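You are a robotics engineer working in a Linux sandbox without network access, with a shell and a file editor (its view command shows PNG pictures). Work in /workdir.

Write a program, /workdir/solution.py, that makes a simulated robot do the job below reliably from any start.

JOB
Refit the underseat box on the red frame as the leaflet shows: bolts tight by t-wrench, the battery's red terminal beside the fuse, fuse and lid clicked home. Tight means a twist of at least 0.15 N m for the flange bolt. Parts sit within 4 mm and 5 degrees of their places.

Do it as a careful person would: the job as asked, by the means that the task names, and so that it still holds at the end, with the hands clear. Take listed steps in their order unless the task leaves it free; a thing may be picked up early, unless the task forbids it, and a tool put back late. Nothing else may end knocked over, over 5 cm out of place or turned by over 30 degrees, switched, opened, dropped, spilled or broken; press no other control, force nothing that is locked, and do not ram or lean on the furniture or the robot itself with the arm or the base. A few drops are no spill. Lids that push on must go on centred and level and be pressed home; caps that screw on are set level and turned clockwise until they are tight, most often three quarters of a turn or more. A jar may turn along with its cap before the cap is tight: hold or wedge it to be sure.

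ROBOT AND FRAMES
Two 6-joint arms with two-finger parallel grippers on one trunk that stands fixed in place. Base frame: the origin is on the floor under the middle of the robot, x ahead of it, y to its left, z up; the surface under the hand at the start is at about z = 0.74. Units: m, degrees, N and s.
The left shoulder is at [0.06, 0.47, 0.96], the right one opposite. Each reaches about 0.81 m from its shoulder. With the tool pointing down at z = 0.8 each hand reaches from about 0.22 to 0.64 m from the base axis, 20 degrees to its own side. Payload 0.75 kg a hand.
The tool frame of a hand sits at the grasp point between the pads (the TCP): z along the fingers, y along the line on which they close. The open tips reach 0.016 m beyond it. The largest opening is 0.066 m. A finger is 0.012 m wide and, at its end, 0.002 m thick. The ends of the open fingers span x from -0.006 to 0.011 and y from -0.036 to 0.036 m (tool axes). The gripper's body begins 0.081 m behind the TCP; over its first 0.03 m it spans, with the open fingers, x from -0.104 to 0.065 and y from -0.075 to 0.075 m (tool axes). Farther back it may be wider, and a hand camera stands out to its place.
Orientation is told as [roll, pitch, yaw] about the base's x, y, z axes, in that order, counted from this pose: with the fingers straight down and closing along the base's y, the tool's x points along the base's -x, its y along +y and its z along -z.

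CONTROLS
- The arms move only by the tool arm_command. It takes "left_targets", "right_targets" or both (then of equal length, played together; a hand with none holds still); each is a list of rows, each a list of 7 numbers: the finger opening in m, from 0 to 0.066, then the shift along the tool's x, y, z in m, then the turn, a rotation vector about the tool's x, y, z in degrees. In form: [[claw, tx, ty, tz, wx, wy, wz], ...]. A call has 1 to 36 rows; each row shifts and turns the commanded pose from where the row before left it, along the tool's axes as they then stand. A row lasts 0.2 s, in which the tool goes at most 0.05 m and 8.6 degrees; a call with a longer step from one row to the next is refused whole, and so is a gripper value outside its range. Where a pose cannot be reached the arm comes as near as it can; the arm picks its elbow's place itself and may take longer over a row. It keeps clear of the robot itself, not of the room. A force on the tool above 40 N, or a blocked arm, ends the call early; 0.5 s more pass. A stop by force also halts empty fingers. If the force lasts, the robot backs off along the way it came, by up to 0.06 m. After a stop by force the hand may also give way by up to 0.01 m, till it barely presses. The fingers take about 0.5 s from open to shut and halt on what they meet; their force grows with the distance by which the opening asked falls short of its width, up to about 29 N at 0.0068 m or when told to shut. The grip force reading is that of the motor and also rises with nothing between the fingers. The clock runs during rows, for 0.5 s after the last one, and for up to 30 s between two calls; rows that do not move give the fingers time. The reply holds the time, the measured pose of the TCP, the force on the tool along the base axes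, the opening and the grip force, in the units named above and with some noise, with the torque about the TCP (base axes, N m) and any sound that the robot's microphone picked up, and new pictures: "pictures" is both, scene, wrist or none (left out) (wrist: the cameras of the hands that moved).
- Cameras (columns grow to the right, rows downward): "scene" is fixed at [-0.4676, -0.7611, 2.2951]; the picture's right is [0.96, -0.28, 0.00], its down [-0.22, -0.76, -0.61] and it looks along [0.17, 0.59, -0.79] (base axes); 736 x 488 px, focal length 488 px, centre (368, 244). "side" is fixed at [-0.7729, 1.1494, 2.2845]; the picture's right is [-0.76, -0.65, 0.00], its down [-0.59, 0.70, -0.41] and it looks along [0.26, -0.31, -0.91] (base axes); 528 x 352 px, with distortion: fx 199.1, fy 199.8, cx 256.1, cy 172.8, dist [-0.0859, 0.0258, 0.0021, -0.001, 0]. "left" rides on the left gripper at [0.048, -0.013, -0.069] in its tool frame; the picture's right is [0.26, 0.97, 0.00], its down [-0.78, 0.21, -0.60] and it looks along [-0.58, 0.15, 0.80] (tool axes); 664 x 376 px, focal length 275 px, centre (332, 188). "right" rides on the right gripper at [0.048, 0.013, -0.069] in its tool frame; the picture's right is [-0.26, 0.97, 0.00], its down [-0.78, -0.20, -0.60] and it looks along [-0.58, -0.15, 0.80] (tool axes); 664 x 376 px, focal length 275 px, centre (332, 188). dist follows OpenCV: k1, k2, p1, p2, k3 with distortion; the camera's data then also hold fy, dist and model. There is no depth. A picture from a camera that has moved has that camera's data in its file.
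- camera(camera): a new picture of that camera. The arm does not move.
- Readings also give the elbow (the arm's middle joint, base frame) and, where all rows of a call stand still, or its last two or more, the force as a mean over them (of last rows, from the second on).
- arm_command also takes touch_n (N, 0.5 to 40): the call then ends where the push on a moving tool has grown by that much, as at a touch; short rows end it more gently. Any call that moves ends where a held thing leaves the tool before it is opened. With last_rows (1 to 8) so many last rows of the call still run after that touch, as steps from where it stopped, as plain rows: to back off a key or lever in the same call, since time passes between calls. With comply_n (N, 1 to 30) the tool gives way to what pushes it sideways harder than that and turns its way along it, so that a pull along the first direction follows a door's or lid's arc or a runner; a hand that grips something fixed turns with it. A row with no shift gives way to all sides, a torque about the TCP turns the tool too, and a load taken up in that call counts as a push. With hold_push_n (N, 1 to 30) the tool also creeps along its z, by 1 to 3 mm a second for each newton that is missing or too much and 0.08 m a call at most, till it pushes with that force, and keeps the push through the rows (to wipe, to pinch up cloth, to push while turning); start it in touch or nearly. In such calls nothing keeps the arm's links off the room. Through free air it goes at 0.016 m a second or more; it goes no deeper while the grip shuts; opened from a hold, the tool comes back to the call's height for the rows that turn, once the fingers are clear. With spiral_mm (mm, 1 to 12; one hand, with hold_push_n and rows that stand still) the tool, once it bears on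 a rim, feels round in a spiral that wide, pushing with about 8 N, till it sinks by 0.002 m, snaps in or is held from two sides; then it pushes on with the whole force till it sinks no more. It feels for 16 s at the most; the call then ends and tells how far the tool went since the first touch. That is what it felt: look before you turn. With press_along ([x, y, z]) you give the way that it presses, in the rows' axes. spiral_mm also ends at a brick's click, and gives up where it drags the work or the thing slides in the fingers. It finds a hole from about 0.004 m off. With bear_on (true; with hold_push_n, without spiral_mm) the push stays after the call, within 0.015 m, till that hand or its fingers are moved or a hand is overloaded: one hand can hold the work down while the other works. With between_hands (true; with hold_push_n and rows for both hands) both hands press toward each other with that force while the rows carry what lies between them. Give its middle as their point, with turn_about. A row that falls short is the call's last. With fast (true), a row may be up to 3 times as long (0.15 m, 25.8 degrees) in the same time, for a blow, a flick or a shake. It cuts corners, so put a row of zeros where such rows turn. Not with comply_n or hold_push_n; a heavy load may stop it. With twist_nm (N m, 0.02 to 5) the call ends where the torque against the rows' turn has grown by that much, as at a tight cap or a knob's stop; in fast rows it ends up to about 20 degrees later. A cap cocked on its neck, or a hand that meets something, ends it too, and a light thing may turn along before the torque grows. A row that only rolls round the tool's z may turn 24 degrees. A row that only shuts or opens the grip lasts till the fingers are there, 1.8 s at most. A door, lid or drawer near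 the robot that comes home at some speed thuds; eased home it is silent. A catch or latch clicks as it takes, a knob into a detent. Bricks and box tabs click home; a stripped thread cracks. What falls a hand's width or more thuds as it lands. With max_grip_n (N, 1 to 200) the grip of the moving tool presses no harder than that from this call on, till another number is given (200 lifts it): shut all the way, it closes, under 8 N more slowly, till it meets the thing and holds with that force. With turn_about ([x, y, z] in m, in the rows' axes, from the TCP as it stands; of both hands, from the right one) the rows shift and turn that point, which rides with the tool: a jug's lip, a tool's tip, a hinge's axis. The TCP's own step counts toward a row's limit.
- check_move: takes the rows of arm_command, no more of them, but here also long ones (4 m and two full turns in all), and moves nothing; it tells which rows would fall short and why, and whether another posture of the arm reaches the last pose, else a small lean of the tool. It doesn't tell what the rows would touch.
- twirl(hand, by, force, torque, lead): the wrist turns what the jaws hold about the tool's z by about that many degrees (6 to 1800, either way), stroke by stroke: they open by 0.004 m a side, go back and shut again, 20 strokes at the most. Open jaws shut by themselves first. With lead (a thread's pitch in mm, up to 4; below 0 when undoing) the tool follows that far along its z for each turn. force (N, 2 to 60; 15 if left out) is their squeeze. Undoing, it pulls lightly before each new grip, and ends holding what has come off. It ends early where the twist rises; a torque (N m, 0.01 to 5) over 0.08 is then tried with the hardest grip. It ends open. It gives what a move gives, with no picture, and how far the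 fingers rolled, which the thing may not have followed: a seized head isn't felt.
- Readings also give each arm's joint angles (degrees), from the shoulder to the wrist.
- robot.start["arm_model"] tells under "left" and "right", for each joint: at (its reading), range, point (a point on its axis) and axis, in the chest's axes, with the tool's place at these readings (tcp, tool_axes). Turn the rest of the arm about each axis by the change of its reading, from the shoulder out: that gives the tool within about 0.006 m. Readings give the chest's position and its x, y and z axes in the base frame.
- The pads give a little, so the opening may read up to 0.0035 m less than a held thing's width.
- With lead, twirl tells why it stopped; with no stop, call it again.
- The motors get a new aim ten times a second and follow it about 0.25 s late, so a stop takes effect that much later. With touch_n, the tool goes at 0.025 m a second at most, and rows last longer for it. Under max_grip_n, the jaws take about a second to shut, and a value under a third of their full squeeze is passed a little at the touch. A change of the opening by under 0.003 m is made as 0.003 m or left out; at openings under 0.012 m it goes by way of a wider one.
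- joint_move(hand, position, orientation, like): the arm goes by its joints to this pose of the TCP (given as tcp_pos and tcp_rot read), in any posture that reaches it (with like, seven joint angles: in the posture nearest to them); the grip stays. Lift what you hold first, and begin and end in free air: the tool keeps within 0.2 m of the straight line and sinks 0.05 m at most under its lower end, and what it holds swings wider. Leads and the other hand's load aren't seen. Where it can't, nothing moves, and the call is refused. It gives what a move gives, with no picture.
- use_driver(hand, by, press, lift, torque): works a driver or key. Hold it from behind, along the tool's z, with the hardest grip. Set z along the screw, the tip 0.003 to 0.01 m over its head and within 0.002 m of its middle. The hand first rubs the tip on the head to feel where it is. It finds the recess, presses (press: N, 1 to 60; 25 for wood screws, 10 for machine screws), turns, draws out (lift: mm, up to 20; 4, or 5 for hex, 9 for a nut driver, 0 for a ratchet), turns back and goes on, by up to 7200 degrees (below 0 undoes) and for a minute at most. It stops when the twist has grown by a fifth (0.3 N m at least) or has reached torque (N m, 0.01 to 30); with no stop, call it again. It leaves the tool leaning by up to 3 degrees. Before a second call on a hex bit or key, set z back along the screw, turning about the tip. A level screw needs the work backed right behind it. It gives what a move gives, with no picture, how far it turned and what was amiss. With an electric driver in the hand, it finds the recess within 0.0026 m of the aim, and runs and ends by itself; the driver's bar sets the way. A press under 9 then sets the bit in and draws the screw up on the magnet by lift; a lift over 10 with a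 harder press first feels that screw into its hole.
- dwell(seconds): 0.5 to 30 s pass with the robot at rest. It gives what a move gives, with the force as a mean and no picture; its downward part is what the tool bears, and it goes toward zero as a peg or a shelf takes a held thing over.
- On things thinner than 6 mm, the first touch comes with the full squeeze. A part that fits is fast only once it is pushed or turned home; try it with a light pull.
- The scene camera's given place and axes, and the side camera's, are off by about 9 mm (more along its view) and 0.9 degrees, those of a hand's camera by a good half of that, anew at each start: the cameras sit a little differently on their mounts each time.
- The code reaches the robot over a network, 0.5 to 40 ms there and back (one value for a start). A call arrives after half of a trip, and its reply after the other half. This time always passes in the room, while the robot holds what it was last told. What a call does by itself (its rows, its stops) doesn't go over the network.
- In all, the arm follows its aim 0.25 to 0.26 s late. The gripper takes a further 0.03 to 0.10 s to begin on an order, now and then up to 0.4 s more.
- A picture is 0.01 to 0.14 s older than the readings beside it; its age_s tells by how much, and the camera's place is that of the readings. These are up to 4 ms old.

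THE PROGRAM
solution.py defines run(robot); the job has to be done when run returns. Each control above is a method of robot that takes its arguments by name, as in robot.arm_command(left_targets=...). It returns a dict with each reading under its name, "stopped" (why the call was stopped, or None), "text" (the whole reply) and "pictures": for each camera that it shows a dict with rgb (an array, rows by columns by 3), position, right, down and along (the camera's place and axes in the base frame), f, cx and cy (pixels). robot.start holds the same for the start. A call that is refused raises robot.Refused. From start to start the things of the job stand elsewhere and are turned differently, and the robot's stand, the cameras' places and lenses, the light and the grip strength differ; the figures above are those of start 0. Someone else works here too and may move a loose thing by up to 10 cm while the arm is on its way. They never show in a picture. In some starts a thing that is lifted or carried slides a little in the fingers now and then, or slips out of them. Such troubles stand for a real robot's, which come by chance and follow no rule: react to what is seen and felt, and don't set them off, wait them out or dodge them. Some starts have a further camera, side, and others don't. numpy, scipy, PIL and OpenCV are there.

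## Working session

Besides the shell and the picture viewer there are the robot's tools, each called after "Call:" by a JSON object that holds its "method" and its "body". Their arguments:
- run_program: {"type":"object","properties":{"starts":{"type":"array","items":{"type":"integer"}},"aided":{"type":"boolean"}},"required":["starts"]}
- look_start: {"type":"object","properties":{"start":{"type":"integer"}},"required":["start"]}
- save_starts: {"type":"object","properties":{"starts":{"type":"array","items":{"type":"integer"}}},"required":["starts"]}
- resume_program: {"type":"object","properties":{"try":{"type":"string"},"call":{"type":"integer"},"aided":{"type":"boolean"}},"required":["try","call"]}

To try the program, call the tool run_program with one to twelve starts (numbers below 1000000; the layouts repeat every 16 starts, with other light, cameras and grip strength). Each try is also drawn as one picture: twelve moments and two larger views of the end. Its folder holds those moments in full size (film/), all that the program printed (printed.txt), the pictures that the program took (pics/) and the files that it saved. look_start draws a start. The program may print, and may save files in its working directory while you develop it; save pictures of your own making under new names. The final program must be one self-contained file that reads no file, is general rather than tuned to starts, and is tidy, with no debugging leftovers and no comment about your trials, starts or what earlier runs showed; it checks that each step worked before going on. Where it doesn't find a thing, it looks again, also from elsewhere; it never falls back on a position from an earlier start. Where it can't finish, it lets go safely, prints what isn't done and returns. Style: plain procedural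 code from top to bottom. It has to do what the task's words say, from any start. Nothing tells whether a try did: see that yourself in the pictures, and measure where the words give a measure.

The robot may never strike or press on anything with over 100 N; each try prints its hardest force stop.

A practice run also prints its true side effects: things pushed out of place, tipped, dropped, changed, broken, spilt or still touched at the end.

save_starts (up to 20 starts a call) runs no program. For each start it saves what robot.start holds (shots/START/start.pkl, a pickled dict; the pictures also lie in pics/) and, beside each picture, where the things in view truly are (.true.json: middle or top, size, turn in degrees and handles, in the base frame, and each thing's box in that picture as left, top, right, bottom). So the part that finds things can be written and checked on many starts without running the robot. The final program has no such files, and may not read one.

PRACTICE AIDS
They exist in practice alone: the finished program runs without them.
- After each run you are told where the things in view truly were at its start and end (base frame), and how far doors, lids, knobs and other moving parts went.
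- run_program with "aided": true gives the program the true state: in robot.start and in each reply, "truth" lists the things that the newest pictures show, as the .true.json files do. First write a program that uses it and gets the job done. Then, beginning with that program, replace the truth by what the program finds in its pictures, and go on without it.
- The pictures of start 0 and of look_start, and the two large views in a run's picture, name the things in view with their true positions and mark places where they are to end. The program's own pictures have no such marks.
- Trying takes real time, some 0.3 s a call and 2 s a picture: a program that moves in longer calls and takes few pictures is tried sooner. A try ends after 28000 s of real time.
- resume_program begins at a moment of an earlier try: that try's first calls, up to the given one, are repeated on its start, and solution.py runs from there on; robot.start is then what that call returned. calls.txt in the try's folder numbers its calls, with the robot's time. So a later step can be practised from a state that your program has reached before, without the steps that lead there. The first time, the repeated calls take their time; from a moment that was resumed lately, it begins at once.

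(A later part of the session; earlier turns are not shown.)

```bash
cd /workdir; cat src/p3*.py src/p4*.py
```

```text
# ------------------------------------------------------------ keeping clear

def block(T, xs, ys, zs):
    """The six faces of a block that spans these ranges (mm) in the frame T."""
    normals = np.r_[T[:3, :3].T, -T[:3, :3].T]
    reach = np.array([xs[1], ys[1], zs[1], -xs[0], -ys[0], -zs[0]]) * MM
    return np.c_[normals, reach + normals @ T[:3, 3]]


def lattice(xs, ys, zs, spacing=20):
    """Points that fill a block with these ranges (mm)."""
    rows = [np.linspace(a, b, int(np.ceil((b - a) / spacing)) + 1) for a, b in (xs, ys, zs)]
    return np.array(list(product(*rows))) * MM


def finger_outline(depths):
    """Points round one finger at these depths behind its tip (mm); y counts from its pad."""
    points = []
    for d in depths:
        back = np.interp(d, [0, 16, 66, 76, 97], [-2, -7, -29, -29, -22])
        front = np.interp(d, [0, 16, 46, 64, 97], [7.5, 11, 18, 28, 22])
        thick = np.interp(d, [0, 16, 56, 97], [2, 8.5, 25, 26])
        points += product((back, (back + front) / 2, front), (0, thick), [16 - d])
    return np.array(points) * MM


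FINGER = finger_outline([0, 4, 8, 13, 19, 26, 35, 45, 56, 66, 80, 95])
GRIPPER = np.r_[lattice((-32, 25), (-75, 75), (-100, -81)), lattice((-104, -80), (-25, 25), (-130, -98)),
                lattice((-70, -50), (-25, 25), (-135, -108)), lattice((43, 65), (-25, 25), (-88, -68))]


def links(h, q):
    """Balls that cover the arm from the shoulder to the back of the gripper."""
    _, points, T = chain(h, q + ARM[h]['offsets'])
    stations = points[1], points[2], points[3], at(T, -0.115 * Z)
    return at(ARM[h]['base'], np.concatenate([np.linspace(a, b, n + 1)[1:]
                                              for a, b, n in zip(stations, stations[1:], (6, 10, 3))]))


def hand_points(gap):
    finger = FINGER + Y * gap / 2
    return np.r_[finger, finger * [1, -1, 1], GRIPPER]


def distances(points, skip=()):
    """How far each point is from the nearest thing."""
    result = np.full(len(points), 1.0) if 'table' in skip else points[:, 2] - NOW['table']
    faces = [b for name, blocks in WORLD.items() if name not in skip for b in blocks]
    if faces:
        faces = np.transpose(faces, (1, 0, 2))
        heights = faces[..., :3] @ points.T - faces[..., 3:]
        result = np.minimum(result, heights.max(0).min(0))
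    return result


def clearance(h, q, gap=None, skip=(), tips=0.0):
    """The room that arm, hand and load have at q; the fingertips may come closer by `tips`."""
    T, balls = tool_at(h, q), links(h, q)
    local = np.r_[hand_points(ARM[h]['gap'] if gap is None else gap),
                  ARM[h]['held'][:0 if 'load' in skip else None]]
    points = np.r_[at(T, local), balls]
    allowance = np.r_[tips * np.clip((local[:, 2] + 0.05) / 0.04, 0, 1), np.full(len(balls), -0.037)]
    room = np.min(distances(points, skip) + allowance)
    if 'other arm' not in skip:
        g = OTHER[h]
        others = np.r_[links(g, ARM[g]['q'])[6:], at(goal(g), hand_points(ARM[g]['gap'])[::5])]
        if np.linalg.norm(others - T[:3, 3], axis=1).min() < 0.4:
            gaps = np.linalg.norm(points[::3, None] - others, axis=2) + np.minimum(allowance[::3, None], 0)
            room = min(room, gaps[:, :13].min() - 0.045, gaps[:, 13:].min() - 0.02)
    return room


def least_room(h, qs, gap=None, skip=(), tips=0.0):
    return -1 if qs is None else min(clearance(h, q, gap, skip, tips) for q in qs)


def parked(h):
    return np.array([-5 * SIDE[h], -35, 115, 0, 85, 0.0])


def route(h, q1, gap=None, margin=0.015):
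    """A way for the joints to q1 that keeps clear of everything, or None."""
    q0 = ARM[h]['q']
    gap = max(ARM[h]['gap'], gap or 0)
    nodes = [q0, q1, parked(h)]
    for q in (q0, q1):
        T = tool_at(h, q)
        for rise, back in product((0, 0.04, 0.1, 0.18), (0, 0.05, 0.12)):
            nodes.append(solve(h, up(rise) @ T @ up(-back), q) if rise or back else None)
        nodes += [np.r_[q[0], parked(h)[1:3], q[3:]], np.r_[q[0], parked(h)[1:5], q[5]]]
    nodes += list((q0 + q1) / 2 + RANDOM.normal(0, 1, (30, 6)) * [15, 15, 15, 25, 25, 25] - [0, 15, 0, 0, 0, 0])
    nodes = np.array([q for q in nodes if q is not None and np.all((q > LOWEST) & (q < HIGHEST))])
    cost = np.linalg.norm((nodes[:, None] - nodes) * [1, 1, 1, 0.4, 0.4, 0.2], axis=2) + 10
    rooms, checked = {}, {}
    while True:
        length, before = dijkstra(sparse.csr_matrix(cost), indices=1, return_predecessors=True)
        if np.isinf(length[0]):
            return None
        i, way = 0, []
        while i != 1:
            j = before[i]
            for k in {i, j} - set(rooms):
                rooms[k] = clearance(h, nodes[k], gap)
            if j > 1 and rooms[j] < margin:
                cost[j], cost[:, j] = 0, 0
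                break
            if (i, j) not in checked:
                need = min(margin, rooms[i] - MM, rooms[j] - MM)
                checked[i, j] = all(clearance(h, q, gap) > need for q in arc(h, nodes[i], nodes[j], 0.02, 7))
            if not checked[i, j]:
                cost[i, j] = cost[j, i] = 0
                break
            way += arc(h, nodes[i], nodes[j]) + [nodes[j]] * int(j != 1)
            i = j
        else:
            return way


def travel(h, q, gap=None):
    way = route(h, q, gap)
    if way is None:
        raise Failed('there is no free way for the %s arm' % h)
    if not follow(h, way, gap):
        raise Failed('the %s arm was stopped on its way' % h)
    learn(h)


def park(h):
    if np.abs(ARM[h]['q'] - parked(h)).max() > 2:
        travel(h, parked(h))


# ------------------------------------------------------------------ seeing

FOCAL, WIDTH, HEIGHT = 275.4, 664, 376
LENS = np.array([[FOCAL, 0, 331.5], [0, FOCAL, 187.5], [0, 0, 1]])


def project(camera, points):
    p = (np.asarray(points) - camera[:3, 3]) @ camera[:3, :3] @ LENS.T
    return p[..., :2] / np.maximum(p[..., 2:], 0.005)


def rays(camera, pixels):
    return unit(np.c_[pixels, np.ones(len(pixels))] @ np.linalg.inv(LENS).T @ camera[:3, :3].T)


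def on_plane(camera, pixels, z):
    d = rays(camera, pixels)
    return camera[:3, 3] + d * ((z - camera[2, 3]) / np.minimum(d[:, 2:], -0.05))


def free_pixels(h, gap, grow=1.5):
    """The part of a hand's picture that its own fingers leave free."""
    mask = np.ones((HEIGHT, WIDTH), np.uint8)
    for side, depths in product((1, -1), ([0, 16, 46], [46, 56, 66, 75])):
        finger = (finger_outline(depths) + Y * gap / 2) * [1, side, 1]
        grown = (finger[:, None] + lattice(*[(-grow, grow)] * 3)).reshape(-1, 3)
        pixels = np.clip(project(ARM[h]['mount'], grown), -3000, 3000).astype(np.int32)
        cv2.fillConvexPoly(mask, cv2.convexHull(pixels), 0)
    mask[:3] = mask[-3:] = mask[:, :3] = mask[:, -3:] = 0
    return mask


def place_view(view):
    h = view['hand']
    view['tool'] = tool_at(h, view['q'])
    view['camera'] = view['tool'] @ ARM[h]['mount']
    view['free'] = free_pixels(h, view['gap'])
    return view


def snap(h):
    picture = call('camera', camera=h)['pictures'][h]
    return place_view(dict(hand=h, rgb=picture['rgb'], q=joints(h), gap=opening(h)))


def hidden(eye, points, solids):
    """Which points lie behind one of these convex solids."""
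    result = np.zeros(len(points), bool)
    way = unit(eye - points)
    far = np.linalg.norm(eye - points, axis=1)
    for faces in solids:
        rate = way @ faces[:, :3].T
        depth = faces[:, 3] - 0.15 * MM - points @ faces[:, :3].T
        t = depth / np.where(np.abs(rate) < 1e-9, 1e-9, rate)
        enter = np.where(rate < 0, t, 0).max(1)
        leave = np.minimum(np.where(rate >= 0, t, 9).min(1), far)
        result |= np.maximum(enter, 0) < leave
    return result


def look_pose(h, target, distance, tilt, azimuth, spin=0, row=130):
    """The tool's pose that shows a target between the open fingers, the camera leaning by `tilt`."""
    mount = ARM[h]['mount']
    sight = rays(mount, [[332 + 8 * SIDE[h], row]])[0]
    R = pointing(azimuth, tilt, spin) @ rot(unit(np.cross(sight, Z)), slant(sight))
    return pose(R, target - R @ (mount[:3, 3] + sight * distance))


def look(h, target, distance=0.15, count=1, tilts=(0, 15, 30, 45), skip=()):
    """Pictures of a place from as many different sides as asked for and as can be reached."""
    target = np.asarray(target, float)
    radial = bearing(target - SHOULDER[h])
    solids = [b for name, blocks in WORLD.items() if name not in skip for b in blocks]
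    options = []
    for far, tilt, turn, spin in product((1, 1.25, 1.6, 2.1), tilts, range(-180, 180, 30), (0, -50, 50, 180)):
        T = look_pose(h, target, distance * far, tilt, radial + turn, spin - turn * (spin == 180) + 0)
        q = solve(h, T, parked(h), 8)
        if q is not None and abs(q[3]) < 120:
            options.append((far, q, at(T, ARM[h]['mount'][:3, 3])))
    views, eyes = [], []
    while len(views) < count and options:
        def cost(option):
            far, q, eye = option
            alike = sum(max(0, 0.55 - np.linalg.norm(unit(eye - target) - unit(e - target))) for e in eyes)
            return far + 4 * alike + 0.002 * np.abs(q - ARM[h]['q']).sum() + 0.004 * slant(eye - target)
        options.sort(key=cost)
        while options:
            _, q, eye = options.pop(0)
            if clearance(h, q, 0.066) > 0.015 and not hidden(eye, target[None], solids)[0]:
                way = route(h, q, 0.066)
                if way is not None and follow(h, way, 0.066):
                    learn(h)
                    views.append(snap(h))
                    eyes.append(eye)
                    break
    return views


# Things are known by their edges. A shape is made of prisms and of flat markings, all in mm.

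def ring(radius, corners=20, x=0, y=0):
    a = np.arange(corners) * 2 * np.pi / corners
    return np.c_[x + radius * np.cos(a), y + radius * np.sin(a)]


def rectangle(xs, ys):
    return np.array([(xs[0], ys[0]), (xs[1], ys[0]), (xs[1], ys[1]), (xs[0], ys[1])], float)


def prism(outline, z0, z1, smooth=False):
    """The edges and faces of an upright prism whose outline runs anticlockwise."""
    a = np.c_[outline, np.zeros(len(outline))]
    b = np.roll(a, -1, 0)
    normals = unit(np.cross(b - a, Z))
    edges = []
    for i, n in enumerate(normals):
        edges += [(a[i] + Z * z1, b[i] + Z * z1, n, Z, True), (a[i] + Z * z0, b[i] + Z * z0, n, -Z, True),
                  (a[i] + Z * z0, a[i] + Z * z1, n, normals[i - 1], not smooth)]
    faces = np.r_[np.c_[normals, np.sum(normals * a, 1) * MM], [[0, 0, 1, z1 * MM], [0, 0, -1, -z0 * MM]]]
    return edges, [faces]


def rod(a, b, radius):
    """A round bar from a to b."""
    way = np.subtract(b, a)
    R = rz(bearing(way)) @ ry(slant(way))
    edges, (faces,) = prism(ring(radius, 24), 0, np.linalg.norm(way), True)
    normals = faces[:, :3] @ R.T
    return ([(R @ p + a, R @ q + a, R @ n1, R @ n2, crease) for p, q, n1, n2, crease in edges],
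            [np.c_[normals, faces[:, 3] + normals @ a * MM]])


def marking(outline, z, closed=True):
    a = np.c_[outline, np.full(len(outline), z)]
    return [(p, q, Z, Z, True) for p, q in zip(a, np.roll(a, -1, 0) if closed else a[1:])], []


def shape(spacing, *parts):
    """Sample the edges of some parts about every `spacing` mm."""
    rows = []
    for a, b, n1, n2, crease in (edge for edges, _ in parts for edge in edges):
        length = np.linalg.norm(b - a)
        n = max(1, round(length / spacing))
        rows += [((a + (b - a) * (i + 0.5) / n) * MM, unit(b - a), n1, n2, crease, length / n) for i in range(n)]
    names = 'points', 'along', 'face1', 'face2', 'crease', 'length'
    return dict(zip(names, map(np.array, zip(*rows))), solids=[s for _, solids in parts for s in solids])


def gradients(view, blur):
    """The structure tensor of a picture, spread over `blur` pixels."""
    if ('tensor', 0) not in view:
        image = cv2.GaussianBlur(np.log(view['rgb'].astype(np.float32) + 25), (0, 0), 0.6)
        gx, gy = (cv2.Scharr(image, -1, *order) / 32 for order in ((1, 0), (0, 1)))
        view['tensor', 0] = np.dstack([(gx * gx).mean(2), (gx * gy).mean(2), (gy * gy).mean(2)])
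    if ('tensor', blur) not in view:
        size = np.sqrt(view['tensor', 0][..., :1] + view['tensor', 0][..., 2:]) + 0.02
        view['tensor', blur] = cv2.GaussianBlur(view['tensor', 0] * (0.05 / size) ** 1.5, (0, 0), blur)
    return view['tensor', blur]


def seen_edges(view, model, T, solids=()):
    """The edge samples that a view shows of a shape at T: points, normals in the picture, weights."""
    camera = view['camera']
    eye = at(inv(T), camera[:3, 3])
    front1, front2 = (np.sum((eye - model['points']) * model[f], 1) > 0 for f in ('face1', 'face2'))
    k = np.flatnonzero(np.where(model['crease'], front1 | front2, front1 ^ front2))
    k = k[~hidden(eye, model['points'][k], model['solids'])]
    points = at(T, model['points'][k])
    pixels = project(camera, points)
    along = project(camera, points + model['along'][k] @ T[:3, :3].T * 0.1 * MM) - pixels + 1e-9
    u, v = np.clip(pixels, 0, [WIDTH - 1, HEIGHT - 1]).astype(int).T
    shown = (view['free'][v, u] > 0) & ~hidden(camera[:3, 3], points, solids)
    weight = model['length'][k] * np.minimum(np.linalg.norm(along, axis=1) * 10, 2.5)
    return points[shown], unit(along[shown] @ [[0, 1], [-1, 0]]), weight[shown]


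def edge_scores(views, model, T, changes, blur=0, solids=()):
    """How well the pictures' edges bear out a shape at T after each of some changes (mm, degrees)."""
    turns = Rotation.from_rotvec(np.radians(changes[:, 3:])).as_matrix()
    total, weights = np.zeros(len(changes)), 1e-9
    for view in views:
        points, n, weight = seen_edges(view, model, T, solids)
        if len(points):
            moved = (points - T[:3, 3]) @ turns.transpose(0, 2, 1) + T[:3, 3] + changes[:, None, :3] * MM
            pixels = project(view['camera'], moved).astype(np.float32)
            J = cv2.remap(gradients(view, blur), pixels, None, cv2.INTER_LINEAR)
            across = J[..., 0] * n[:, 0] ** 2 + 2 * J[..., 1] * n[:, 0] * n[:, 1] + J[..., 2] * n[:, 1] ** 2
            a, b = (np.sqrt(np.maximum(x, 0)) for x in (across, J[..., 0] + J[..., 2] - across))
            total += (a / (a + 0.05) - b / (b + 0.05)) @ weight
            weights += weight.sum()
    return total / weights, weights


def refine(views, model, T, spread, blurs=(2, 2, 1, 1, 0, 0, 0, 0), solids=(), pull=0.002):
    """The pose near T that fits the pictures best, and its score; `spread` is its doubt (mm, degrees)."""
    spread = np.array(spread, float)
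    root, moved = np.diag(spread), np.zeros(6)
    for blur in blurs:
        changes = RANDOM.normal(0, 1, (300, 6)) @ root
        changes[0] = 0
        scores = edge_scores(views, model, T, changes, blur, solids)[0]
        scores -= pull * np.sum(((moved + changes) / np.maximum(spread, 1e-9)) ** 2, 1)
        best = changes[np.argsort(-scores)[:20]]
        step = best[:10].mean(0)
        moved += step
        T = pose(rot(step[3:], 1) @ T[:3, :3], T[:3, 3] + step[:3] * MM)
        root = np.linalg.qr(np.r_[(best - step) / np.sqrt(14), 0.3 * root], mode='r')
    return T, edge_scores(views, model, T, np.zeros((1, 6)), 0, solids)[0][0]
```

```bash
cd /workdir; cat src/p5*.py src/p6*.py; cat dev/mk.sh dev/dbg.py dev/c1.py dev/w0.py dev/w1.py
```

```text
# -------------------------------------------------- the things, in millimetres

def mirrored(half):
    """The outline of a thing whose half at positive y is given from its low x to its high x."""
    return np.array([(x, -y) for x, y in half] + list(half)[::-1], float)


def both(part):
    return [part(1), part(-1)]


HOLES = np.array([(-181.7, -50), (-181.7, 50), (181.7, -85), (181.7, 85)])
PLATES = ((-199, -165), (-79, 79)), ((165, 199), (-114, 114))
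PLATE_TOP, BOX_RISE, COLLAR_TOP = 118.8, 14, 110
FRAME = shape(8, *[prism(rectangle(*plate), 112, PLATE_TOP) for plate in PLATES],
              *both(lambda s: rod((-175, 78 * s, 100), (-10, 110 * s, 100), 9)),
              *both(lambda s: rod((-10, 110 * s, 100), (128, 123 * s, 100), 9)),
              *both(lambda s: rod((186, 119 * s, 10), (186, 119 * s, 100), 9)),
              *both(lambda s: rod((-188, 78 * s, 10), (-188, 78 * s, 100), 9)),
              *[marking(ring(3, 12, *hole), PLATE_TOP) for hole in HOLES])

RIM = mirrored([(-163.5, 52), (-159.4, 69.5), (-136, 78.4), (0.6, 101.6), (143, 115.6), (158, 109), (164.5, 93)])
SOCKET = np.array([-70.8, -51.9, 73.6])
BOX = shape(5, marking(RIM, 109.4), marking(rectangle((-58, -53.5), (-86, 86)), 99.5),
            marking(rectangle((-161.5, -152.6), (-45, 45)), 99.5),
            marking([(-166, 65), (-196.5, 65), (-196.5, -65), (-166, -65)], 109.4, False),
            marking([(166, 100), (196.5, 100), (196.5, -100), (166, -100)], 109.4, False),
            marking(rectangle((-11.2, 11.2), (-14.3, 14.3)) + SOCKET[:2], SOCKET[2]),
            marking(rectangle((-8.6, 8.6), (-11.6, 11.6)) + SOCKET[:2], SOCKET[2]),
            *[marking(ring(r, 16, *hole), COLLAR_TOP) for hole in HOLES for r in (3.7, 8.9)])
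BATTERY = shape(4, prism(rectangle((-19, 19), (-56, 56)), 0, 85),
                marking(rectangle((-17, 7), (-55, -32.5)), 86.7), marking(rectangle((-17, 7), (32.5, 55)), 86.7))
LID_EDGE = mirrored([(-53.2, 52), (-48.5, 65), (-33.3, 71.8), (53, 86.2)])
LID = shape(4, marking(LID_EDGE, 3), marking(rectangle((-42.7, 4), (-35.5, 35.5)), 3.3),
            marking([(-30.5, -35.5), (-30.5, 35.5)], 3.3, False), prism(rectangle((16, 26), (-25.5, 25.5)), 3, 15))
FUSE = shape(1.5, prism(rectangle((-7, 7), (-10, 10)), 0, 22), prism(rectangle((-7.8, 7.8), (-10.6, 10.6)), 22, 34))
WRENCH = shape(4, prism(ring(8.2, 24), 0, 29, True), prism(ring(4.5, 24), 29, 155, True),
               rod((-90, 0, 159.5), (90, 0, 159.5), 4.5))


def frame_blocks(T):
    tubes = [block(T @ pose(rz(turn * s), [0, 0.111 * s, 0]), xs, (-10, 10), (90, 110))
             for s in (1, -1) for turn, xs in ((11, (-200, 0)), (4.5, (0, 195)))]
    legs = [block(T @ shift(np.array([x, y * s, 0]) * MM), (-9, 9), (-9, 9), (0, 110))
            for s in (1, -1) for x, y in ((186, 119), (-188, 78))]
    plates = [block(T, *plate, (90, PLATE_TOP)) for plate in PLATES]
    return tubes + legs + plates + [block(T, (-205, 205), (-135, 135), (0, 10))]


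def box_blocks(T):
    walls = []
    for a, b in zip(RIM, np.roll(RIM, -1, 0)):
        wall = T @ pose(rz(bearing(b - a)) @ rot(X, 4.5), np.r_[a, 109.4] * MM)
        walls.append(block(wall, (0, np.linalg.norm(b - a)), (0, 4), (-109.7, 0)))
    return walls + [block(T, (-197, -163), (-65, 65), (104, 110)), block(T, (164, 197), (-100, 100), (104, 110)),
                    block(T, (-58, -53.5), (-88, 88), (0, 99.5)), block(T, (-162, -152.6), (-45, 45), (90, 99.5)),
                    block(T, (-82, -58), (-66.2, -37.6), (0, SOCKET[2])), block(T, (-155, 155), (-70, 70), (0, 4.4))]


def battery_blocks(T):
    return [block(T, (-19.5, 19.5), (-56.5, 56.5), (0, 85))] + both(
        lambda s: block(T @ shift(Y * 0.044 * s), (-11, 1), (-6, 6), (0, 94)))


def lid_blocks(T):
    return [block(T, (-53, 53), (-86, 86), (0, 3)), block(T, (16, 26), (-26, 26), (0, 19))]


# ---------------------------------------------------------------- the bolts

BOLT = shape(1.5, prism(ring(5.77, 6), 1.3, 9), prism(ring(7, 24), 0, 1.3, True), prism(ring(2.5, 16), -10, 0, True))
BOLT_RESTS = ((106, 30), (100, 0), (65, 0), (65, 30), (180, 0))    # tilt of the axis, turn of the head


def resting(model, R, place):
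    """The pose of a shape that is turned by R and lies on the surface at `place`."""
    points = model['points'] @ R.T
    return pose(R, place - [*(points[:, :2].min(0) + points[:, :2].max(0)) / 2, points[:, 2].min()])


def fit_bolt(views, place, reach=4, solids=()):
    """The pose and score of a bolt that lies within `reach` mm of a place on a surface."""
    grid = np.pad(lattice((-reach, reach), (-reach, reach), (0, 0), 0.8) / MM, ((0, 0), (0, 3)))
    found = []
    for tilt, roll in BOLT_RESTS:
        for yaw in range(0, 60 if tilt == 180 else 360, 15):
            T = resting(BOLT, rz(yaw) @ ry(tilt) @ rz(roll), place)
            scores = edge_scores(views, BOLT, T, grid, 1, solids)[0]
            found.append((scores.max(), shift(grid[scores.argmax(), :3] * MM) @ T))
    found.sort(key=lambda f: -f[0])
    fits = [refine(views, BOLT, T, [0.8, 0.8, 0.5, 3, 3, 5], (1, 1, 0, 0, 0), solids) for _, T in found[:5]]
    return max(fits, key=lambda f: f[1])


def tool_on(R, point, pad=PAD):
    """The pose of a tool that is turned by R and has its pads at a point."""
    return pose(R, point - R @ pad)


def facing(direction, closing):
    """The turn of a tool that points along a direction and closes along another."""
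    z = unit(direction)
    y = unit(closing - z * (z @ closing))
    return np.c_[np.cross(y, z), y, z]


def lowered(T, floor):
    """A tool's pose, moved along its fingers until their tips are at the height `floor`."""
    return T @ up((floor - at(T, FINGER[:6])[:, 2].min()) / T[2, 2])


def pinch(h, T, gap, rise=0.03):
    """Go to T from above with the fingers open by `gap`, shut them and give their opening."""
    travel(h, solve(h, up(rise) @ T, solve(h, T)), gap)
    line(h, up(0.008) @ T, step=0.008)
    learn(h)
    settle(h, up(0.008) @ T)
    line(h, T, step=0.003)
    settle(h, T, tolerance=0.0007, tries=3)
    return grip(h, 0)
#!/bin/bash
# usage: mk.sh [dev modules...]  -> solution.py = src/p*.py + dev modules
cd /workdir; f=""; for a in "$@"; do f="$f dev/$a.py"; done; cat src/p*.py $f > solution.py; python -c "import ast;ast.parse(open('solution.py').read())"
import pickle,time,traceback
np.set_printoptions(suppress=True,linewidth=200,precision=3)
LOG=[];PICS=[];SEEN=set()
_call,_snap=call,snap
def call(control,**kw):
    r=_call(control,**kw)
    if 'truth' in r: NOW['truth']=r['truth']
    for l in r['text'].split('\n'):
        k=l.split(':')[0]
        if not any(s in k for s in('_tcp','_force','_torque','_gap','_joint','_elbow','chest','allow a turn','mean force','age_s','camera','picture','taken','stops so far')) and k!='t' and l.strip(): print('   [%d %s] %s'%(len(LOG)+1,control,l[:300]))
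    LOG.append((control,kw,{k:v for k,v in r.items() if k not in('pictures',)}))
    return r
def snap(h):
    v=_snap(h);v['call']=len(LOG);v['truth']=NOW.get('truth');v['t']=NOW['read']['t'];v['other']=joints(OTHER[h]);PICS.append(v);return v
def dump():
    pickle.dump(dict(log=LOG,pics=[{k:x for k,x in v.items() if isinstance(k,str) and k!='free'} for v in PICS],arm=ARM,world=WORLD,now={k:v for k,v in NOW.items() if k!='robot'}),open('log.pkl','wb'))
def desc(T): return '%s tilt %.1f az %.1f yaw %.1f'%((T[:3,3]*1000).round(1),slant(T[:3,2]),bearing(T[:3,2]),bearing(T[:3,0]))
def show(tag,h):
    r=NOW['read'];print('[%d]'%len(LOG),tag,'t',r['t'],'pad',(at(here(h),PAD)*1000).round(1),'miss',((at(here(h),PAD)-at(goal(h),PAD))*1000).round(1),'dq',(joints(h)-ARM[h]['q']).round(1),'F',r[h+'_wrist_force'],'M',r[h+'_ft_torque'],'gap',r[h+'_finger_gap'],r[h+'_finger_force'])
def tell(*names):
    for t in NOW.get('truth') or []:
        if any(n in t['name'] for n in names): print('   truth',t['name'],t['centre'],t['yaw'],t['tilt'],{k:v for k,v in t.items() if k not in('name','centre','yaw','tilt','size','box','foot_top_z')})
_settle=settle
def settle(h,T,point=PAD,*a,**k):
    n=len(LOG);r=_settle(h,T,point,*a,**k)
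    print('   settle',r,len(LOG)-n,((at(here(h),point)-at(T,point))*1000).round(1),rvec((here(h)@inv(T))[:3,:3]).round(1));return r
CAL0={'left': [[[0.9999943636691281, -2.0338773502605604e-06, 0.0033574731329892886, -0.003693138008813282], [-2.0186292014430084e-06, 0.9999992715647055, 0.0012070070353430776, -0.00081097867687141], [-0.003357473142191629, -0.001207007009745371, 0.9999936352338338, 0.0001311308975937564], [0.0, 0.0, 0.0, 1.0]], [0.009377562655685205, -0.22942476725354088, 0.023165195957371012, -1.1417151811031452, -0.6606617414953423, -0.7450148819300392], [[0.25588899602231063, -0.774700370591897, -0.5782388412407722, 0.04571000190414391], [0.966694181234524, 0.2020830063405818, 0.1570503693585764, -0.01796082074180329], [-0.004814735922853892, -0.5991675845313474, 0.8006091580570781, -0.06873155877107152], [0.0, 0.0, 0.0, 1.0]]], 'right': [[[0.9999993744848844, 2.2480466228275324e-06, 0.0011184921931581798, -0.0015264205069410938], [8.788118003148053e-07, 0.9999960923215105, -0.002795593127887514, 0.0020141169837981088], [-0.001118494107073986, 0.0027955923621458935, 0.9999954668068637, 0.0007216153676465886], [0.0, 0.0, 0.0, 1.0]], [-1.093090390037809, -0.17736440953963323, 0.06587688583546414, 2.2762113440533307, 0.840269941433388, 0.20913971875781032], [[-0.257008678370147, -0.7696150600176691, -0.5844991006292736, 0.04062178490813924], [0.9664090175361876, -0.204430440571883, -0.1557620165262574, 0.008386367999507968], [0.00038738504181698273, -0.604897391597604, 0.7963033313827362, -0.0672490237945147], [0.0, 0.0, 0.0, 1.0]]]}
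FRAME0=pose(rz(-90),[0.4938,0.0475,0.74])
def world0():
    for h in HANDS: ARM[h]['base'],ARM[h]['offsets'],ARM[h]['mount']=[np.array(a) for a in CAL0[h]]
    F=FRAME0;I=np.eye(4)
    WORLD['frame']=[block(F,(-200,-160),(-78,78),(0,124)),block(F,(160,200),(-112,112),(0,124)),block(F,(-205,205),(-135,135),(0,12))]+[block(F@shift([0,s*0.1,0])@pose(rz(s*a)),xs,sorted((-4*s,22*s)),(0,124)) for s in(1,-1) for a,xs in((5.6,(0,170)),(9.6,(-170,0)))]+[block(F,(-58,-53),(-90,90),(0,114))]
    WORLD['rack']=[block(I,(357,417),(286,496),(740,748)),block(I,(373,401),(303,445),(740,761.5))]
    WORLD['stand']=[block(I,(366,426),(503,571),(740,750)),block(I,(378,414),(519,555),(740,797))]
    WORLD['wrench']=[block(I,(391,401),(532,542),(790,913)),block(I,(306,486),(532,542),(903,913))]
    WORLD['battery']=[block(pose(rz(-114),[0.5455,0.349,0.74]),(-20,20),(-57,57),(0,94))]
    WORLD['lid']=[block(pose(rz(169),[0.598,0.503,0.74]),(-53,53),(-87,87),(0,4)),block(pose(rz(169),[0.598,0.503,0.74]),(15,25),(-26,26),(0,19))]
    WORLD['fuse']=[block(shift([0.308,0.22,0.74]),(-20,20),(-20,20),(0,17))]
    WORLD['room']=[block(I,(690,900),(160,610),(740,1010)),block(I,(-600,510),(-1000,-620),(0,2000)),block(I,(-100,100),(-330,330),(0,1100))]
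def world1(B=pose(rz(-90),[0.4947,0.0475,0.754])):
    world0();WORLD['frame']=frame_blocks(FRAME0);WORLD['box']=box_blocks(B)
    WORLD['battery']=battery_blocks(pose(rz(-114.5),[0.5451,0.349,0.74]));WORLD['lid']=lid_blocks(pose(rz(169.4),[0.5983,0.5021,0.74]))
    WORLD['wrench']=[block(pose(rz(-107),[0.396,0.537,0.748]),(-90,90),(-5,5),(155,165)),WORLD['wrench'][0]]
```

```bash
cd /workdir; cat dev/e21.py dev/e20.py; cat dev/off.py; ls runs; ls runs/* | head -40; cat dev/truth.py; python dev/truth.py
```

```text
def run(robot):
    begin(robot);BX=pose(rz(-90.2),[0.4956,0.0463,0.7538]);world1(BX)
    try:
        h='left';ARM[h]['gap']=0;del WORLD['battery']
        P=BX@shift([-0.1119,0,0.0044])
        I=inv(inv(P)@tool_on(pointing(0,35,180),at(P,[0,0,0.085-0.016])))
        def st(tag,n='slim'):
            show(tag,h);print('    thing',desc(inv(P)@here(h)@I));snap(h);tell(n)
        v=snap(h);F,s=refine([v],BATTERY,v['tool']@I,[2,2,2,3,3,3]);I=inv(v['tool'])@F
        hold(h,at(I,lattice((-19,19),(-56,56),(0,85))),0.45,at(I,[0,0,0.042]),at(I,[0,0,0]));resync(h)
        T=P@inv(I)
        line(h,up(0.036)@T,step=0.01);learn(h)
        settle(h,up(0.033)@T,I[:3,3],0.0007,0.04)
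        line(h,up(0.024)@T,step=0.003);st('in')
        line(h,up(0.0)@T,step=0.004);st('down')
        hold(h);grip(h,0.044);st('open');line(h,up(0.07)@goal(h),step=0.008);st('out')
        WORLD['battery']=battery_blocks(P)
        c=np.array([0.308,0.22,0.748]);del WORLD['fuse']
        V=look(h,c,0.12,2)
        F0=pose(rz(13.7)@ry(87),[0.2908,0.217,0.747])
        F,s=refine(V,FUSE,F0,[2,2,0.5,1,1,4]);F2,s2=refine(V,FUSE,about(c,rz(180))@F,[2,2,0.5,1,1,4]);print(desc(F),s,s2)
        T=lowered(tool_on(facing(-Z,F[:3,1]),at(F,[0,0,0.019])),0.742)
        if solve(h,T) is None: T=T@pose(rz(180))
        print('gap',pinch(h,T,0.034));I=inv(here(h))@F;line(h,up(0.04)@T);st('up','fuse')
        S=pose(rz(100-13.7)@F[:3,:3],[0.305,0.02,F[2,3]]);T=S@inv(I)
        travel(h,solve(h,up(0.03)@T));line(h,T,step=0.005);grip(h,0.034);line(h,up(0.04)@T,step=0.01);st('laid','fuse')
        F,s=refine([PICS[-1]],FUSE,S,[2,2,0.5,1,1,4]);print(desc(F),s)
        T=tool_on(pointing(bearing(-F[:3,2]),47,0),at(F,[0,0,0.028]));q=solve(h,T);print(q,clearance(h,q,0.034,tips=0.005))
        print('gap',pinch(h,T,0.034));I=inv(here(h))@F;line(h,up(0.04)@T);st('up','fuse')
        v=PICS[-1];F,s=refine([v],FUSE,v['tool']@I,[1,1,1,3,3,3]);print(desc(inv(I)@inv(v['tool'])@F),s)
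        hold(h,at(I,lattice((-7,7),(-10,10),(0,34))))
        for yaw in(0,180):
            P=BX@pose(rz(yaw),SOCKET*MM);T=P@inv(I);q=solve(h,T);print(yaw,desc(T),q)
            if q is not None and T[1,2]<0: break
        print([round(1000*clearance(h,solve(h,up(-d)@T),0.026,('load',)),1) for d in(0,0.005,0.01,0.015,0.02)])
        travel(h,solve(h,up(0.045)@T));look('right',P[:3,3]+0.02*Z,0.17,1,tilts=(30,45),skip=('box',))
        line(h,up(0.004)@T,step=0.008);learn(h);settle(h,up(0.003)@T,I[:3,3],0.0005);st('hover','fuse');snap('right')
        line(h,up(-0.005)@T,step=0.003);st('in5','fuse');snap('right')
        line(h,up(-0.012)@T,step=0.003);st('in12','fuse');snap('right')
        hold(h);grip(h,0.027);st('open','fuse');line(h,up(0.04)@goal(h),step=0.008);st('out','fuse');snap('right')
    finally: dump()
TUNE=[0,1,0.55]
def run(robot):
    begin(robot);BX=pose(rz(-90.2),[0.4956,0.0463,0.7538]);world1(BX)
    try:
        h='left';ARM[h]['gap']=0;del WORLD['battery']
        P=BX@shift([-0.1119,0,0.0044])
        I=inv(inv(P)@tool_on(pointing(0,35,180),at(P,[0,0,0.085-0.016])))
        hold(h,at(I,lattice((-19,19),(-56,56),(0,85))),0.45,at(I,[0,0,0.042]),at(I,[0,0,0]));resync(h)
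        T=P@inv(I);res={}
        for i in range(12):
          D=shift(RANDOM.uniform(-1,1,3)*[0.04,0.04,0.0])@about(P[:3,3],rz(RANDOM.uniform(-30,30)))
          if solve(h,up(0.2)@D@T) is None or abs(solve(h,up(0.2)@D@T)[4])<20: continue
          travel(h,solve(h,up(0.2)@D@T))
          for tune in([0,1,0.55],[0.5,1,0.55],[0.5,0,0.7],[0.8,0,0.6],[0.3,0.5,0.7]):
            TUNE[:]=tune
            line(h,up(0.2)@D@T);line(h,up(0.15)@D@T,step=0.01);learn(h)
            e0=(at(here(h),I[:3,3])-at(goal(h),I[:3,3]))*1000;dq=joints(h)-ARM[h]['q']
            n=len(LOG);ok=_settle(h,up(0.148)@D@T,I[:3,3],0.0007,0.04);n=len(LOG)-n
            line(h,up(0.138)@D@T,step=0.004);e=(at(here(h),I[:3,3])-at(goal(h),I[:3,3]))*1000
            res.setdefault(str(tune),[]).append([ok,n,np.hypot(*e0[:2]),np.hypot(*e[:2]),abs(e[2])])
          print(dq.round(1),e0.round(1))
        for k,v in res.items(): print(k,np.mean(v,0),np.max(v,0))
    finally: dump()
"offline access to the program's functions"
import pickle,sys,glob,time,json
for _f in sorted(glob.glob('/workdir/src/p*.py')): exec(compile(open(_f).read(),_f,'exec'))
exec(open('/workdir/dev/c0.py').read().split('def cal0')[0])
np.set_printoptions(precision=4,suppress=True,linewidth=200)
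class Dummy:
    def __init__(s,n): s.start=pickle.load(open(f'/workdir/shots/{n}/start.pkl','rb'))
    def joint_move(s,**k): return s.start
def cal0():
    for h in HANDS: ARM[h]['base'],ARM[h]['offsets'],ARM[h]['mount']=[np.array(a) for a in CAL0[h]]
begin(Dummy(0));cal0()
def rundir(run): return glob.glob('/workdir/runs/%03d_*'%int(run))[0] if str(run).isdigit() else '/workdir/runs/'+run
def oldviews(run,calls=None):
    L=pickle.load(open(rundir(run)+'/log.pkl','rb'));V=[]
    for i,(n,kw,e,cmd) in enumerate(L):
        if 't' in e: NOW['read']=e
        for h,p in e.get('pictures',{}).items():
            if h in HANDS and (calls is None or i in calls): V.append(place_view(dict(hand=h,rgb=p['rgb'],q=joints(h),gap=opening(h),call=i)))
    return V
def gam(im,g=0.7): return (255*(im/255)**g).astype(np.uint8)
def overlay(v,model,T,size=300,margin=12,g=0.8,solids=(),col=(0,255,0)):
    P,n,w=seen_edges(v,model,T,solids);al=project(v['camera'],at(T,model['points']))
    c=np.clip((al.min(0)+al.max(0))/2,0,[663,375]);r=min(np.ptp(al,axis=0).max()/2+margin,330);s=size/(2*r)
    M=np.array([[s,0,size/2-s*c[0]],[0,s,size/2-s*c[1]]])
    im=cv2.warpAffine(gam(v['rgb'],g),M,(size,size),flags=cv2.INTER_CUBIC)
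    for p in project(v['camera'],P)*s+M[:,2]: cv2.circle(im,tuple(np.clip(p*4,-9999,9999).round().astype(int).tolist()),4,col,-1,shift=2)
    return im
def sheet(ims,cols=4,sc=1,labels=None,out='/workdir/tmp/a.png'):
    ims=[cv2.resize(np.ascontiguousarray(i),None,fx=sc,fy=sc,interpolation=cv2.INTER_AREA if sc<1 else cv2.INTER_CUBIC) for i in ims]
    h=max(i.shape[0] for i in ims);w=max(i.shape[1] for i in ims)
    M=np.zeros((h*((len(ims)+cols-1)//cols),w*cols,3),np.uint8)
    for j,i in enumerate(ims):
        if i.ndim==2: i=np.dstack([i]*3)
        i=i.copy()
        if labels is not None: cv2.putText(i,str(labels[j]),(3,14),0,0.5,(255,255,0),1)
        M[(j//cols)*h:(j//cols)*h+i.shape[0],(j%cols)*w:(j%cols)*w+i.shape[1]]=i
    cv2.imwrite(out,M[:,:,::-1])
def desc(T): return '%s tilt %.1f az %.1f yaw %.1f'%((T[:3,3]*1000).round(1),slant(T[:3,2]),bearing(T[:3,2]),bearing(T[:3,0]))
def load(run):
    D=pickle.load(open(rundir(run)+'/log.pkl','rb'));ARM.update(D['arm']);WORLD.clear();WORLD.update(D['world']);NOW.update(D['now'])
    for v in D['pics']: v['free']=free_pixels(v['hand'],v['gap'])
    return D['pics'],D['log']
def views0():
    "the 153 calibrated views of start 0 before anything was moved"
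    V,R,*_=pickle.load(open('/workdir/tmp/kba_full.pkl','rb'));W=[]
    for v,T in zip(V,R[0]): W.append(dict(hand=v['h'],rgb=v['rgb'],camera=T,gap=v['gap'],free=free_pixels(v['h'],v['gap']),call=len(W)))
    return W
def seeing(V,p,far=0.3,border=40):
    out=[]
    for v in V:
        u=project(v['camera'],p);d=np.linalg.norm(v['camera'][:3,3]-p)
        if d<far and border<u[0]<664-border and border<u[1]<376-border and v['free'][int(u[1]),int(u[0])] and (p-v['camera'][:3,3])@v['camera'][:3,2]>0: out.append((d,len(out),v))
    return [v for _,_,v in sorted(out)]
def fitdims(groups,build,p,spread,steps=(1,0.5,0.25),solids=()):
    "groups: list of [views,T]"
    p=dict(p)
    def sc(p):
        m=build(**p);return np.mean([edge_scores(V,m,T,np.zeros((1,6)),0,solids)[0][0] for V,T in groups])
    for st in steps:
        for g in groups: g[1]=refine(g[0],build(**p),g[1],spread,(1,0,0,0),solids)[0]
        best=sc(p)
        for k in p:
            for d in(st,-st):
                while True:
                    n=dict(p);n[k]+=d;s=sc(n)
                    if s<=best: break
                    p,best=n,s
        print(p,round(best,4),[desc(g[1]) for g in groups])
    return p
def ortho(v,O,ex,ey,w,h,res):
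    W,H=int(w/res),int(h/res);T=v['camera']
    A=np.c_[np.array(ex)*res,np.array(ey)*res,np.array(O)-np.array(ex)*res*(W-1)/2-np.array(ey)*res*(H-1)/2-T[:3,3]]
    return cv2.warpPerspective(v['rgb'],LENS@T[:3,:3].T@A,(W,H),flags=cv2.INTER_CUBIC|cv2.WARP_INVERSE_MAP)
def grid(im,res,step=0.01,c=(0,0),sg=(1,1)):
    im=im.copy();H,W=im.shape[:2]
    us=[[(int(round((k*step-c[ax])*sg[ax]/res+(N-1)/2)),k) for k in range(-200,200)] for ax,N in((0,W),(1,H))]
    for ax,N in((0,W),(1,H)):
        us[ax]=[(u,k) for u,k in us[ax] if 0<=u<N]
        for u,k in us[ax]:
            if k%2==0: cv2.putText(im,str(int(round(k*step*1000))),(u-10,12) if ax==0 else (2,u+4),0,0.35,(0,255,255),1)
    for u,_ in us[0]:
        for w,_ in us[1]: im[w,u]=(0,255,0)
    return im
002_start1
003_start0
004_start0
005_start0
006_start0
007_start0
008_start0
009_start0
010_start0
011_start0
012_start0
013_start0
014_start0
015_start0
016_start0
017_start0
018_start0
019_start0
020_start0
021_start0
022_start0
023_start0
024_start0
025_start0
026_start0
027_start0
028_start0
029_start0
030_start0
031_start0
032_start0
runs/002_start1:
pics

runs/003_start0:
calls.txt
film
film.png
pics
printed.txt
solution.py

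runs/004_start0:
calls.txt
film
film.png
log.pkl
pics
printed.txt
solution.py

runs/005_start0:
calls.txt
film
film.png
log.pkl
pics
printed.txt
solution.py

runs/006_start0:
calls.txt
film
film.png
log.pkl
pics
printed.txt
solution.py

runs/007_start0:
calls.txt
import json,glob,numpy as np
def truth(s):
    out={}
    for f in glob.glob(f'/workdir/shots/{s}/pics/*.true.json'):
        for t in json.load(open(f))['things']: out[(t['name'],tuple(t['centre']))]=t
    return list(out.values())
W=[(.395,.54),(.445,.39),(.445,.39),(.395,.54),(.445,.44),(.495,.49),(.445,.49),(.395,.44),(.345,.49),(.295,.39),(.345,.39),(.395,.44),(.445,.54),(.395,.54),(.395,.34),(.395,.44)]
if __name__=='__main__':
    for s in range(16):
        T=truth(s);print(s,W[s])
        for n in('underseat box','slim battery','battery lid','fuse block','flange bolt'):
            print('    ',n,[(t['centre'],t['yaw'],t['tilt']) for t in T if t['name']==n])
0 (0.395, 0.54)
     underseat box [([0.55, -0.319, 0.795], -29.0, 0)]
     slim battery [([0.544, 0.352, 0.787], -114.0, 0)]
     battery lid [([0.597, 0.506, 0.749], 169.0, 0)]
     fuse block [([0.307, 0.223, 0.748], -166.0, 87)]
     flange bolt [([0.442, 0.474, 0.747], -140.0, 106), ([0.388, 0.484, 0.755], -108.0, 100), ([0.429, 0.415, 0.747], 37.0, 106)]
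1 (0.445, 0.39)
     underseat box [([0.561, -0.474, 0.795], -5.0, 0)]
     slim battery [([0.625, 0.154, 0.787], 74.0, 0)]
     battery lid [([0.589, 0.307, 0.749], -94.0, 0)]
     fuse block [([0.472, 0.202, 0.753], 7.0, 96)]
     flange bolt [([0.354, 0.322, 0.747], 143.0, 106), ([0.394, 0.195, 0.749], -175.0, 180), ([0.341, 0.216, 0.747], 139.0, 106), ([0.375, 0.156, 0.747], 147.0, 106)]
2 (0.445, 0.39)
     underseat box [([0.626, -0.512, 0.795], 30.0, 0)]
     slim battery [([0.647, 0.164, 0.787], -49.0, 0)]
     battery lid [([0.574, 0.292, 0.749], -92.0, 0)]
     fuse block [([0.352, 0.134, 0.748], -7.0, 87)]
     flange bolt [([0.389, 0.214, 0.746], -146.0, 65), ([0.359, 0.253, 0.747], 128.0, 106), ([0.475, 0.179, 0.747], -126.0, 106), ([0.387, 0.081, 0.747], -46.0, 106)]
3 (0.395, 0.54)
     underseat box [([0.541, -0.334, 0.795], 166.0, 0)]
     slim battery [([0.627, 0.317, 0.787], -84.0, 0)]
     battery lid [([0.575, 0.446, 0.749], -97.0, 0)]
     fuse block [([0.497, 0.318, 0.748], 175.0, 87)]
     flange bolt [([0.454, 0.346, 0.747], -49.0, 106)]
4 (0.445, 0.44)
     underseat box [([0.699, -0.452, 0.795], -178.0, 0)]
     slim battery [([0.663, 0.227, 0.787], -80.0, 0)]
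     battery lid [([0.633, 0.342, 0.749], -94.0, 0)]
     fuse block [([0.352, -0.098, 0.748], -123.0, 87)]
     flange bolt [([0.409, 0.264, 0.755], 166.0, 107), ([0.483, 0.251, 0.747], -37.0, 100), ([0.384, 0.184, 0.747], 22.0, 106)]
5 (0.495, 0.49)
     underseat box [([0.514, -0.381, 0.795], -94.0, 0)]
     slim battery [([0.719, 0.259, 0.787], -122.0, 0)]
     battery lid [([0.651, 0.385, 0.749], -93.0, 0)]
     fuse block [([0.381, 0.125, 0.748], 139.0, 87)]
     flange bolt [([0.482, 0.405, 0.755], 114.0, 100), ([0.531, 0.334, 0.747], -146.0, 106), ([0.401, 0.307, 0.747], 124.0, 106), ([0.452, 0.215, 0.747], -144.0, 106)]
6 (0.445, 0.49)
     underseat box [([0.494, -0.441, 0.795], 26.0, 0)]
     slim battery [([0.635, 0.254, 0.787], -92.0, 0)]
     battery lid [([0.625, 0.407, 0.749], 93.0, 0)]
     fuse block [([0.501, 0.393, 0.748], -92.0, 87)]
     flange bolt [([0.433, 0.433, 0.755], -62.0, 100), ([0.388, 0.273, 0.749], 158.0, 180), ([0.482, 0.327, 0.747], 84.0, 106), ([0.487, 0.235, 0.747], -132.0, 106)]
7 (0.395, 0.44)
     underseat box [([0.606, -0.415, 0.795], -7.0, 0)]
     slim battery [([0.605, 0.231, 0.787], -91.0, 0)]
     battery lid [([0.617, 0.357, 0.749], -1.0, 0)]
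     fuse block [([0.424, 0.314, 0.753], 0.0, 106)]
     flange bolt [([0.369, 0.386, 0.755], 167.0, 106), ([0.322, 0.339, 0.747], 51.0, 106), ([0.431, 0.241, 0.747], 139.0, 106), ([0.523, 0.297, 0.747], 129.0, 106)]
8 (0.345, 0.49)
     underseat box [([0.5, -0.385, 0.795], -77.0, 0)]
     slim battery [([0.521, 0.267, 0.787], -153.0, 0)]
     battery lid [([0.546, 0.447, 0.749], 146.0, 0)]
     fuse block [([0.419, 0.27, 0.748], 106.0, 87)]
     flange bolt [([0.414, 0.345, 0.747], 56.0, 106)]
9 (0.295, 0.39)
     underseat box [([0.579, -0.433, 0.795], -178.0, 0)]
     slim battery [([0.536, 0.149, 0.787], -97.0, 0)]
     battery lid [([0.445, 0.286, 0.749], -90.0, 0)]
     fuse block [([0.465, 0.394, 0.748], 80.0, 87)]
     flange bolt [([0.321, 0.325, 0.75], 29.0, 175), ([0.331, 0.22, 0.746], -38.0, 65), ([0.418, 0.211, 0.747], 86.0, 106), ([0.309, 0.125, 0.747], -130.0, 106)]
10 (0.345, 0.39)
     underseat box [([0.521, -0.479, 0.795], -136.0, 0)]
     slim battery [([0.514, 0.165, 0.787], -18.0, 0)]
     battery lid [([0.56, 0.34, 0.749], 72.0, 0)]
     fuse block [([0.405, 0.282, 0.748], -127.0, 87)]
     flange bolt [([0.399, 0.213, 0.747], 168.0, 101), ([0.363, 0.265, 0.755], -104.0, 100), ([0.412, 0.188, 0.747], 164.0, 100), ([0.298, 0.242, 0.749], 158.0, 177)]
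11 (0.395, 0.44)
     underseat box [([0.428, -0.434, 0.795], 88.0, 0)]
     slim battery [([0.635, 0.206, 0.787], 61.0, 0)]
     battery lid [([0.583, 0.337, 0.749], -90.0, 0)]
     fuse block [([0.307, 0.36, 0.748], -142.0, 87)]
     flange bolt [([0.427, 0.347, 0.746], -48.0, 65), ([0.36, 0.284, 0.755], -17.0, 100), ([0.461, 0.221, 0.747], -127.0, 106), ([0.46, 0.188, 0.747], 104.0, 106)]
12 (0.445, 0.54)
     underseat box [([0.598, -0.349, 0.795], 161.0, 0)]
     slim battery [([0.55, 0.326, 0.787], -111.0, 0)]
     battery lid [([0.586, 0.446, 0.749], -92.0, 0)]
     fuse block [([0.693, 0.316, 0.748], -48.0, 87)]
     flange bolt [([0.457, 0.403, 0.755], 93.0, 100), ([0.363, 0.358, 0.747], 162.0, 106), ([0.394, 0.39, 0.747], -129.0, 99), ([0.356, 0.312, 0.747], -118.0, 106)]
13 (0.395, 0.54)
     underseat box [([0.468, -0.344, 0.795], -19.0, 0)]
     slim battery [([0.606, 0.329, 0.787], -71.0, 0)]
     battery lid [([0.597, 0.517, 0.749], 160.0, 0)]
     fuse block [([0.518, 0.188, 0.758], 119.0, 87)]
     flange bolt [([0.403, 0.461, 0.755], 101.0, 100), ([0.423, 0.368, 0.749], -1.0, 180), ([0.493, 0.35, 0.747], -136.0, 106), ([0.397, 0.283, 0.747], -118.0, 106)]
14 (0.395, 0.34)
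     underseat box [([0.531, -0.471, 0.795], -7.0, 0)]
     slim battery [([0.639, 0.103, 0.787], 13.0, 0)]
     battery lid [([0.61, 0.293, 0.749], 139.0, 0)]
     fuse block [([0.318, 0.099, 0.748], 106.0, 87)]
     flange bolt [([0.432, 0.277, 0.747], 115.0, 100), ([0.438, 0.132, 0.746], 65.0, 65), ([0.517, 0.166, 0.747], 52.0, 106), ([0.389, 0.081, 0.747], 78.0, 100)]
15 (0.395, 0.44)
     underseat box [([0.527, -0.423, 0.795], 178.0, 0)]
     slim battery [([0.595, 0.213, 0.787], 94.0, 0)]
     battery lid [([0.605, 0.358, 0.749], -81.0, 0)]
     fuse block [([0.285, 0.104, 0.748], 148.0, 87)]
     flange bolt [([0.327, 0.301, 0.747], 118.0, 106), ([0.456, 0.285, 0.746], -167.0, 64), ([0.442, 0.234, 0.747], 55.0, 106), ([0.489, 0.187, 0.747], 36.0, 106)]
```

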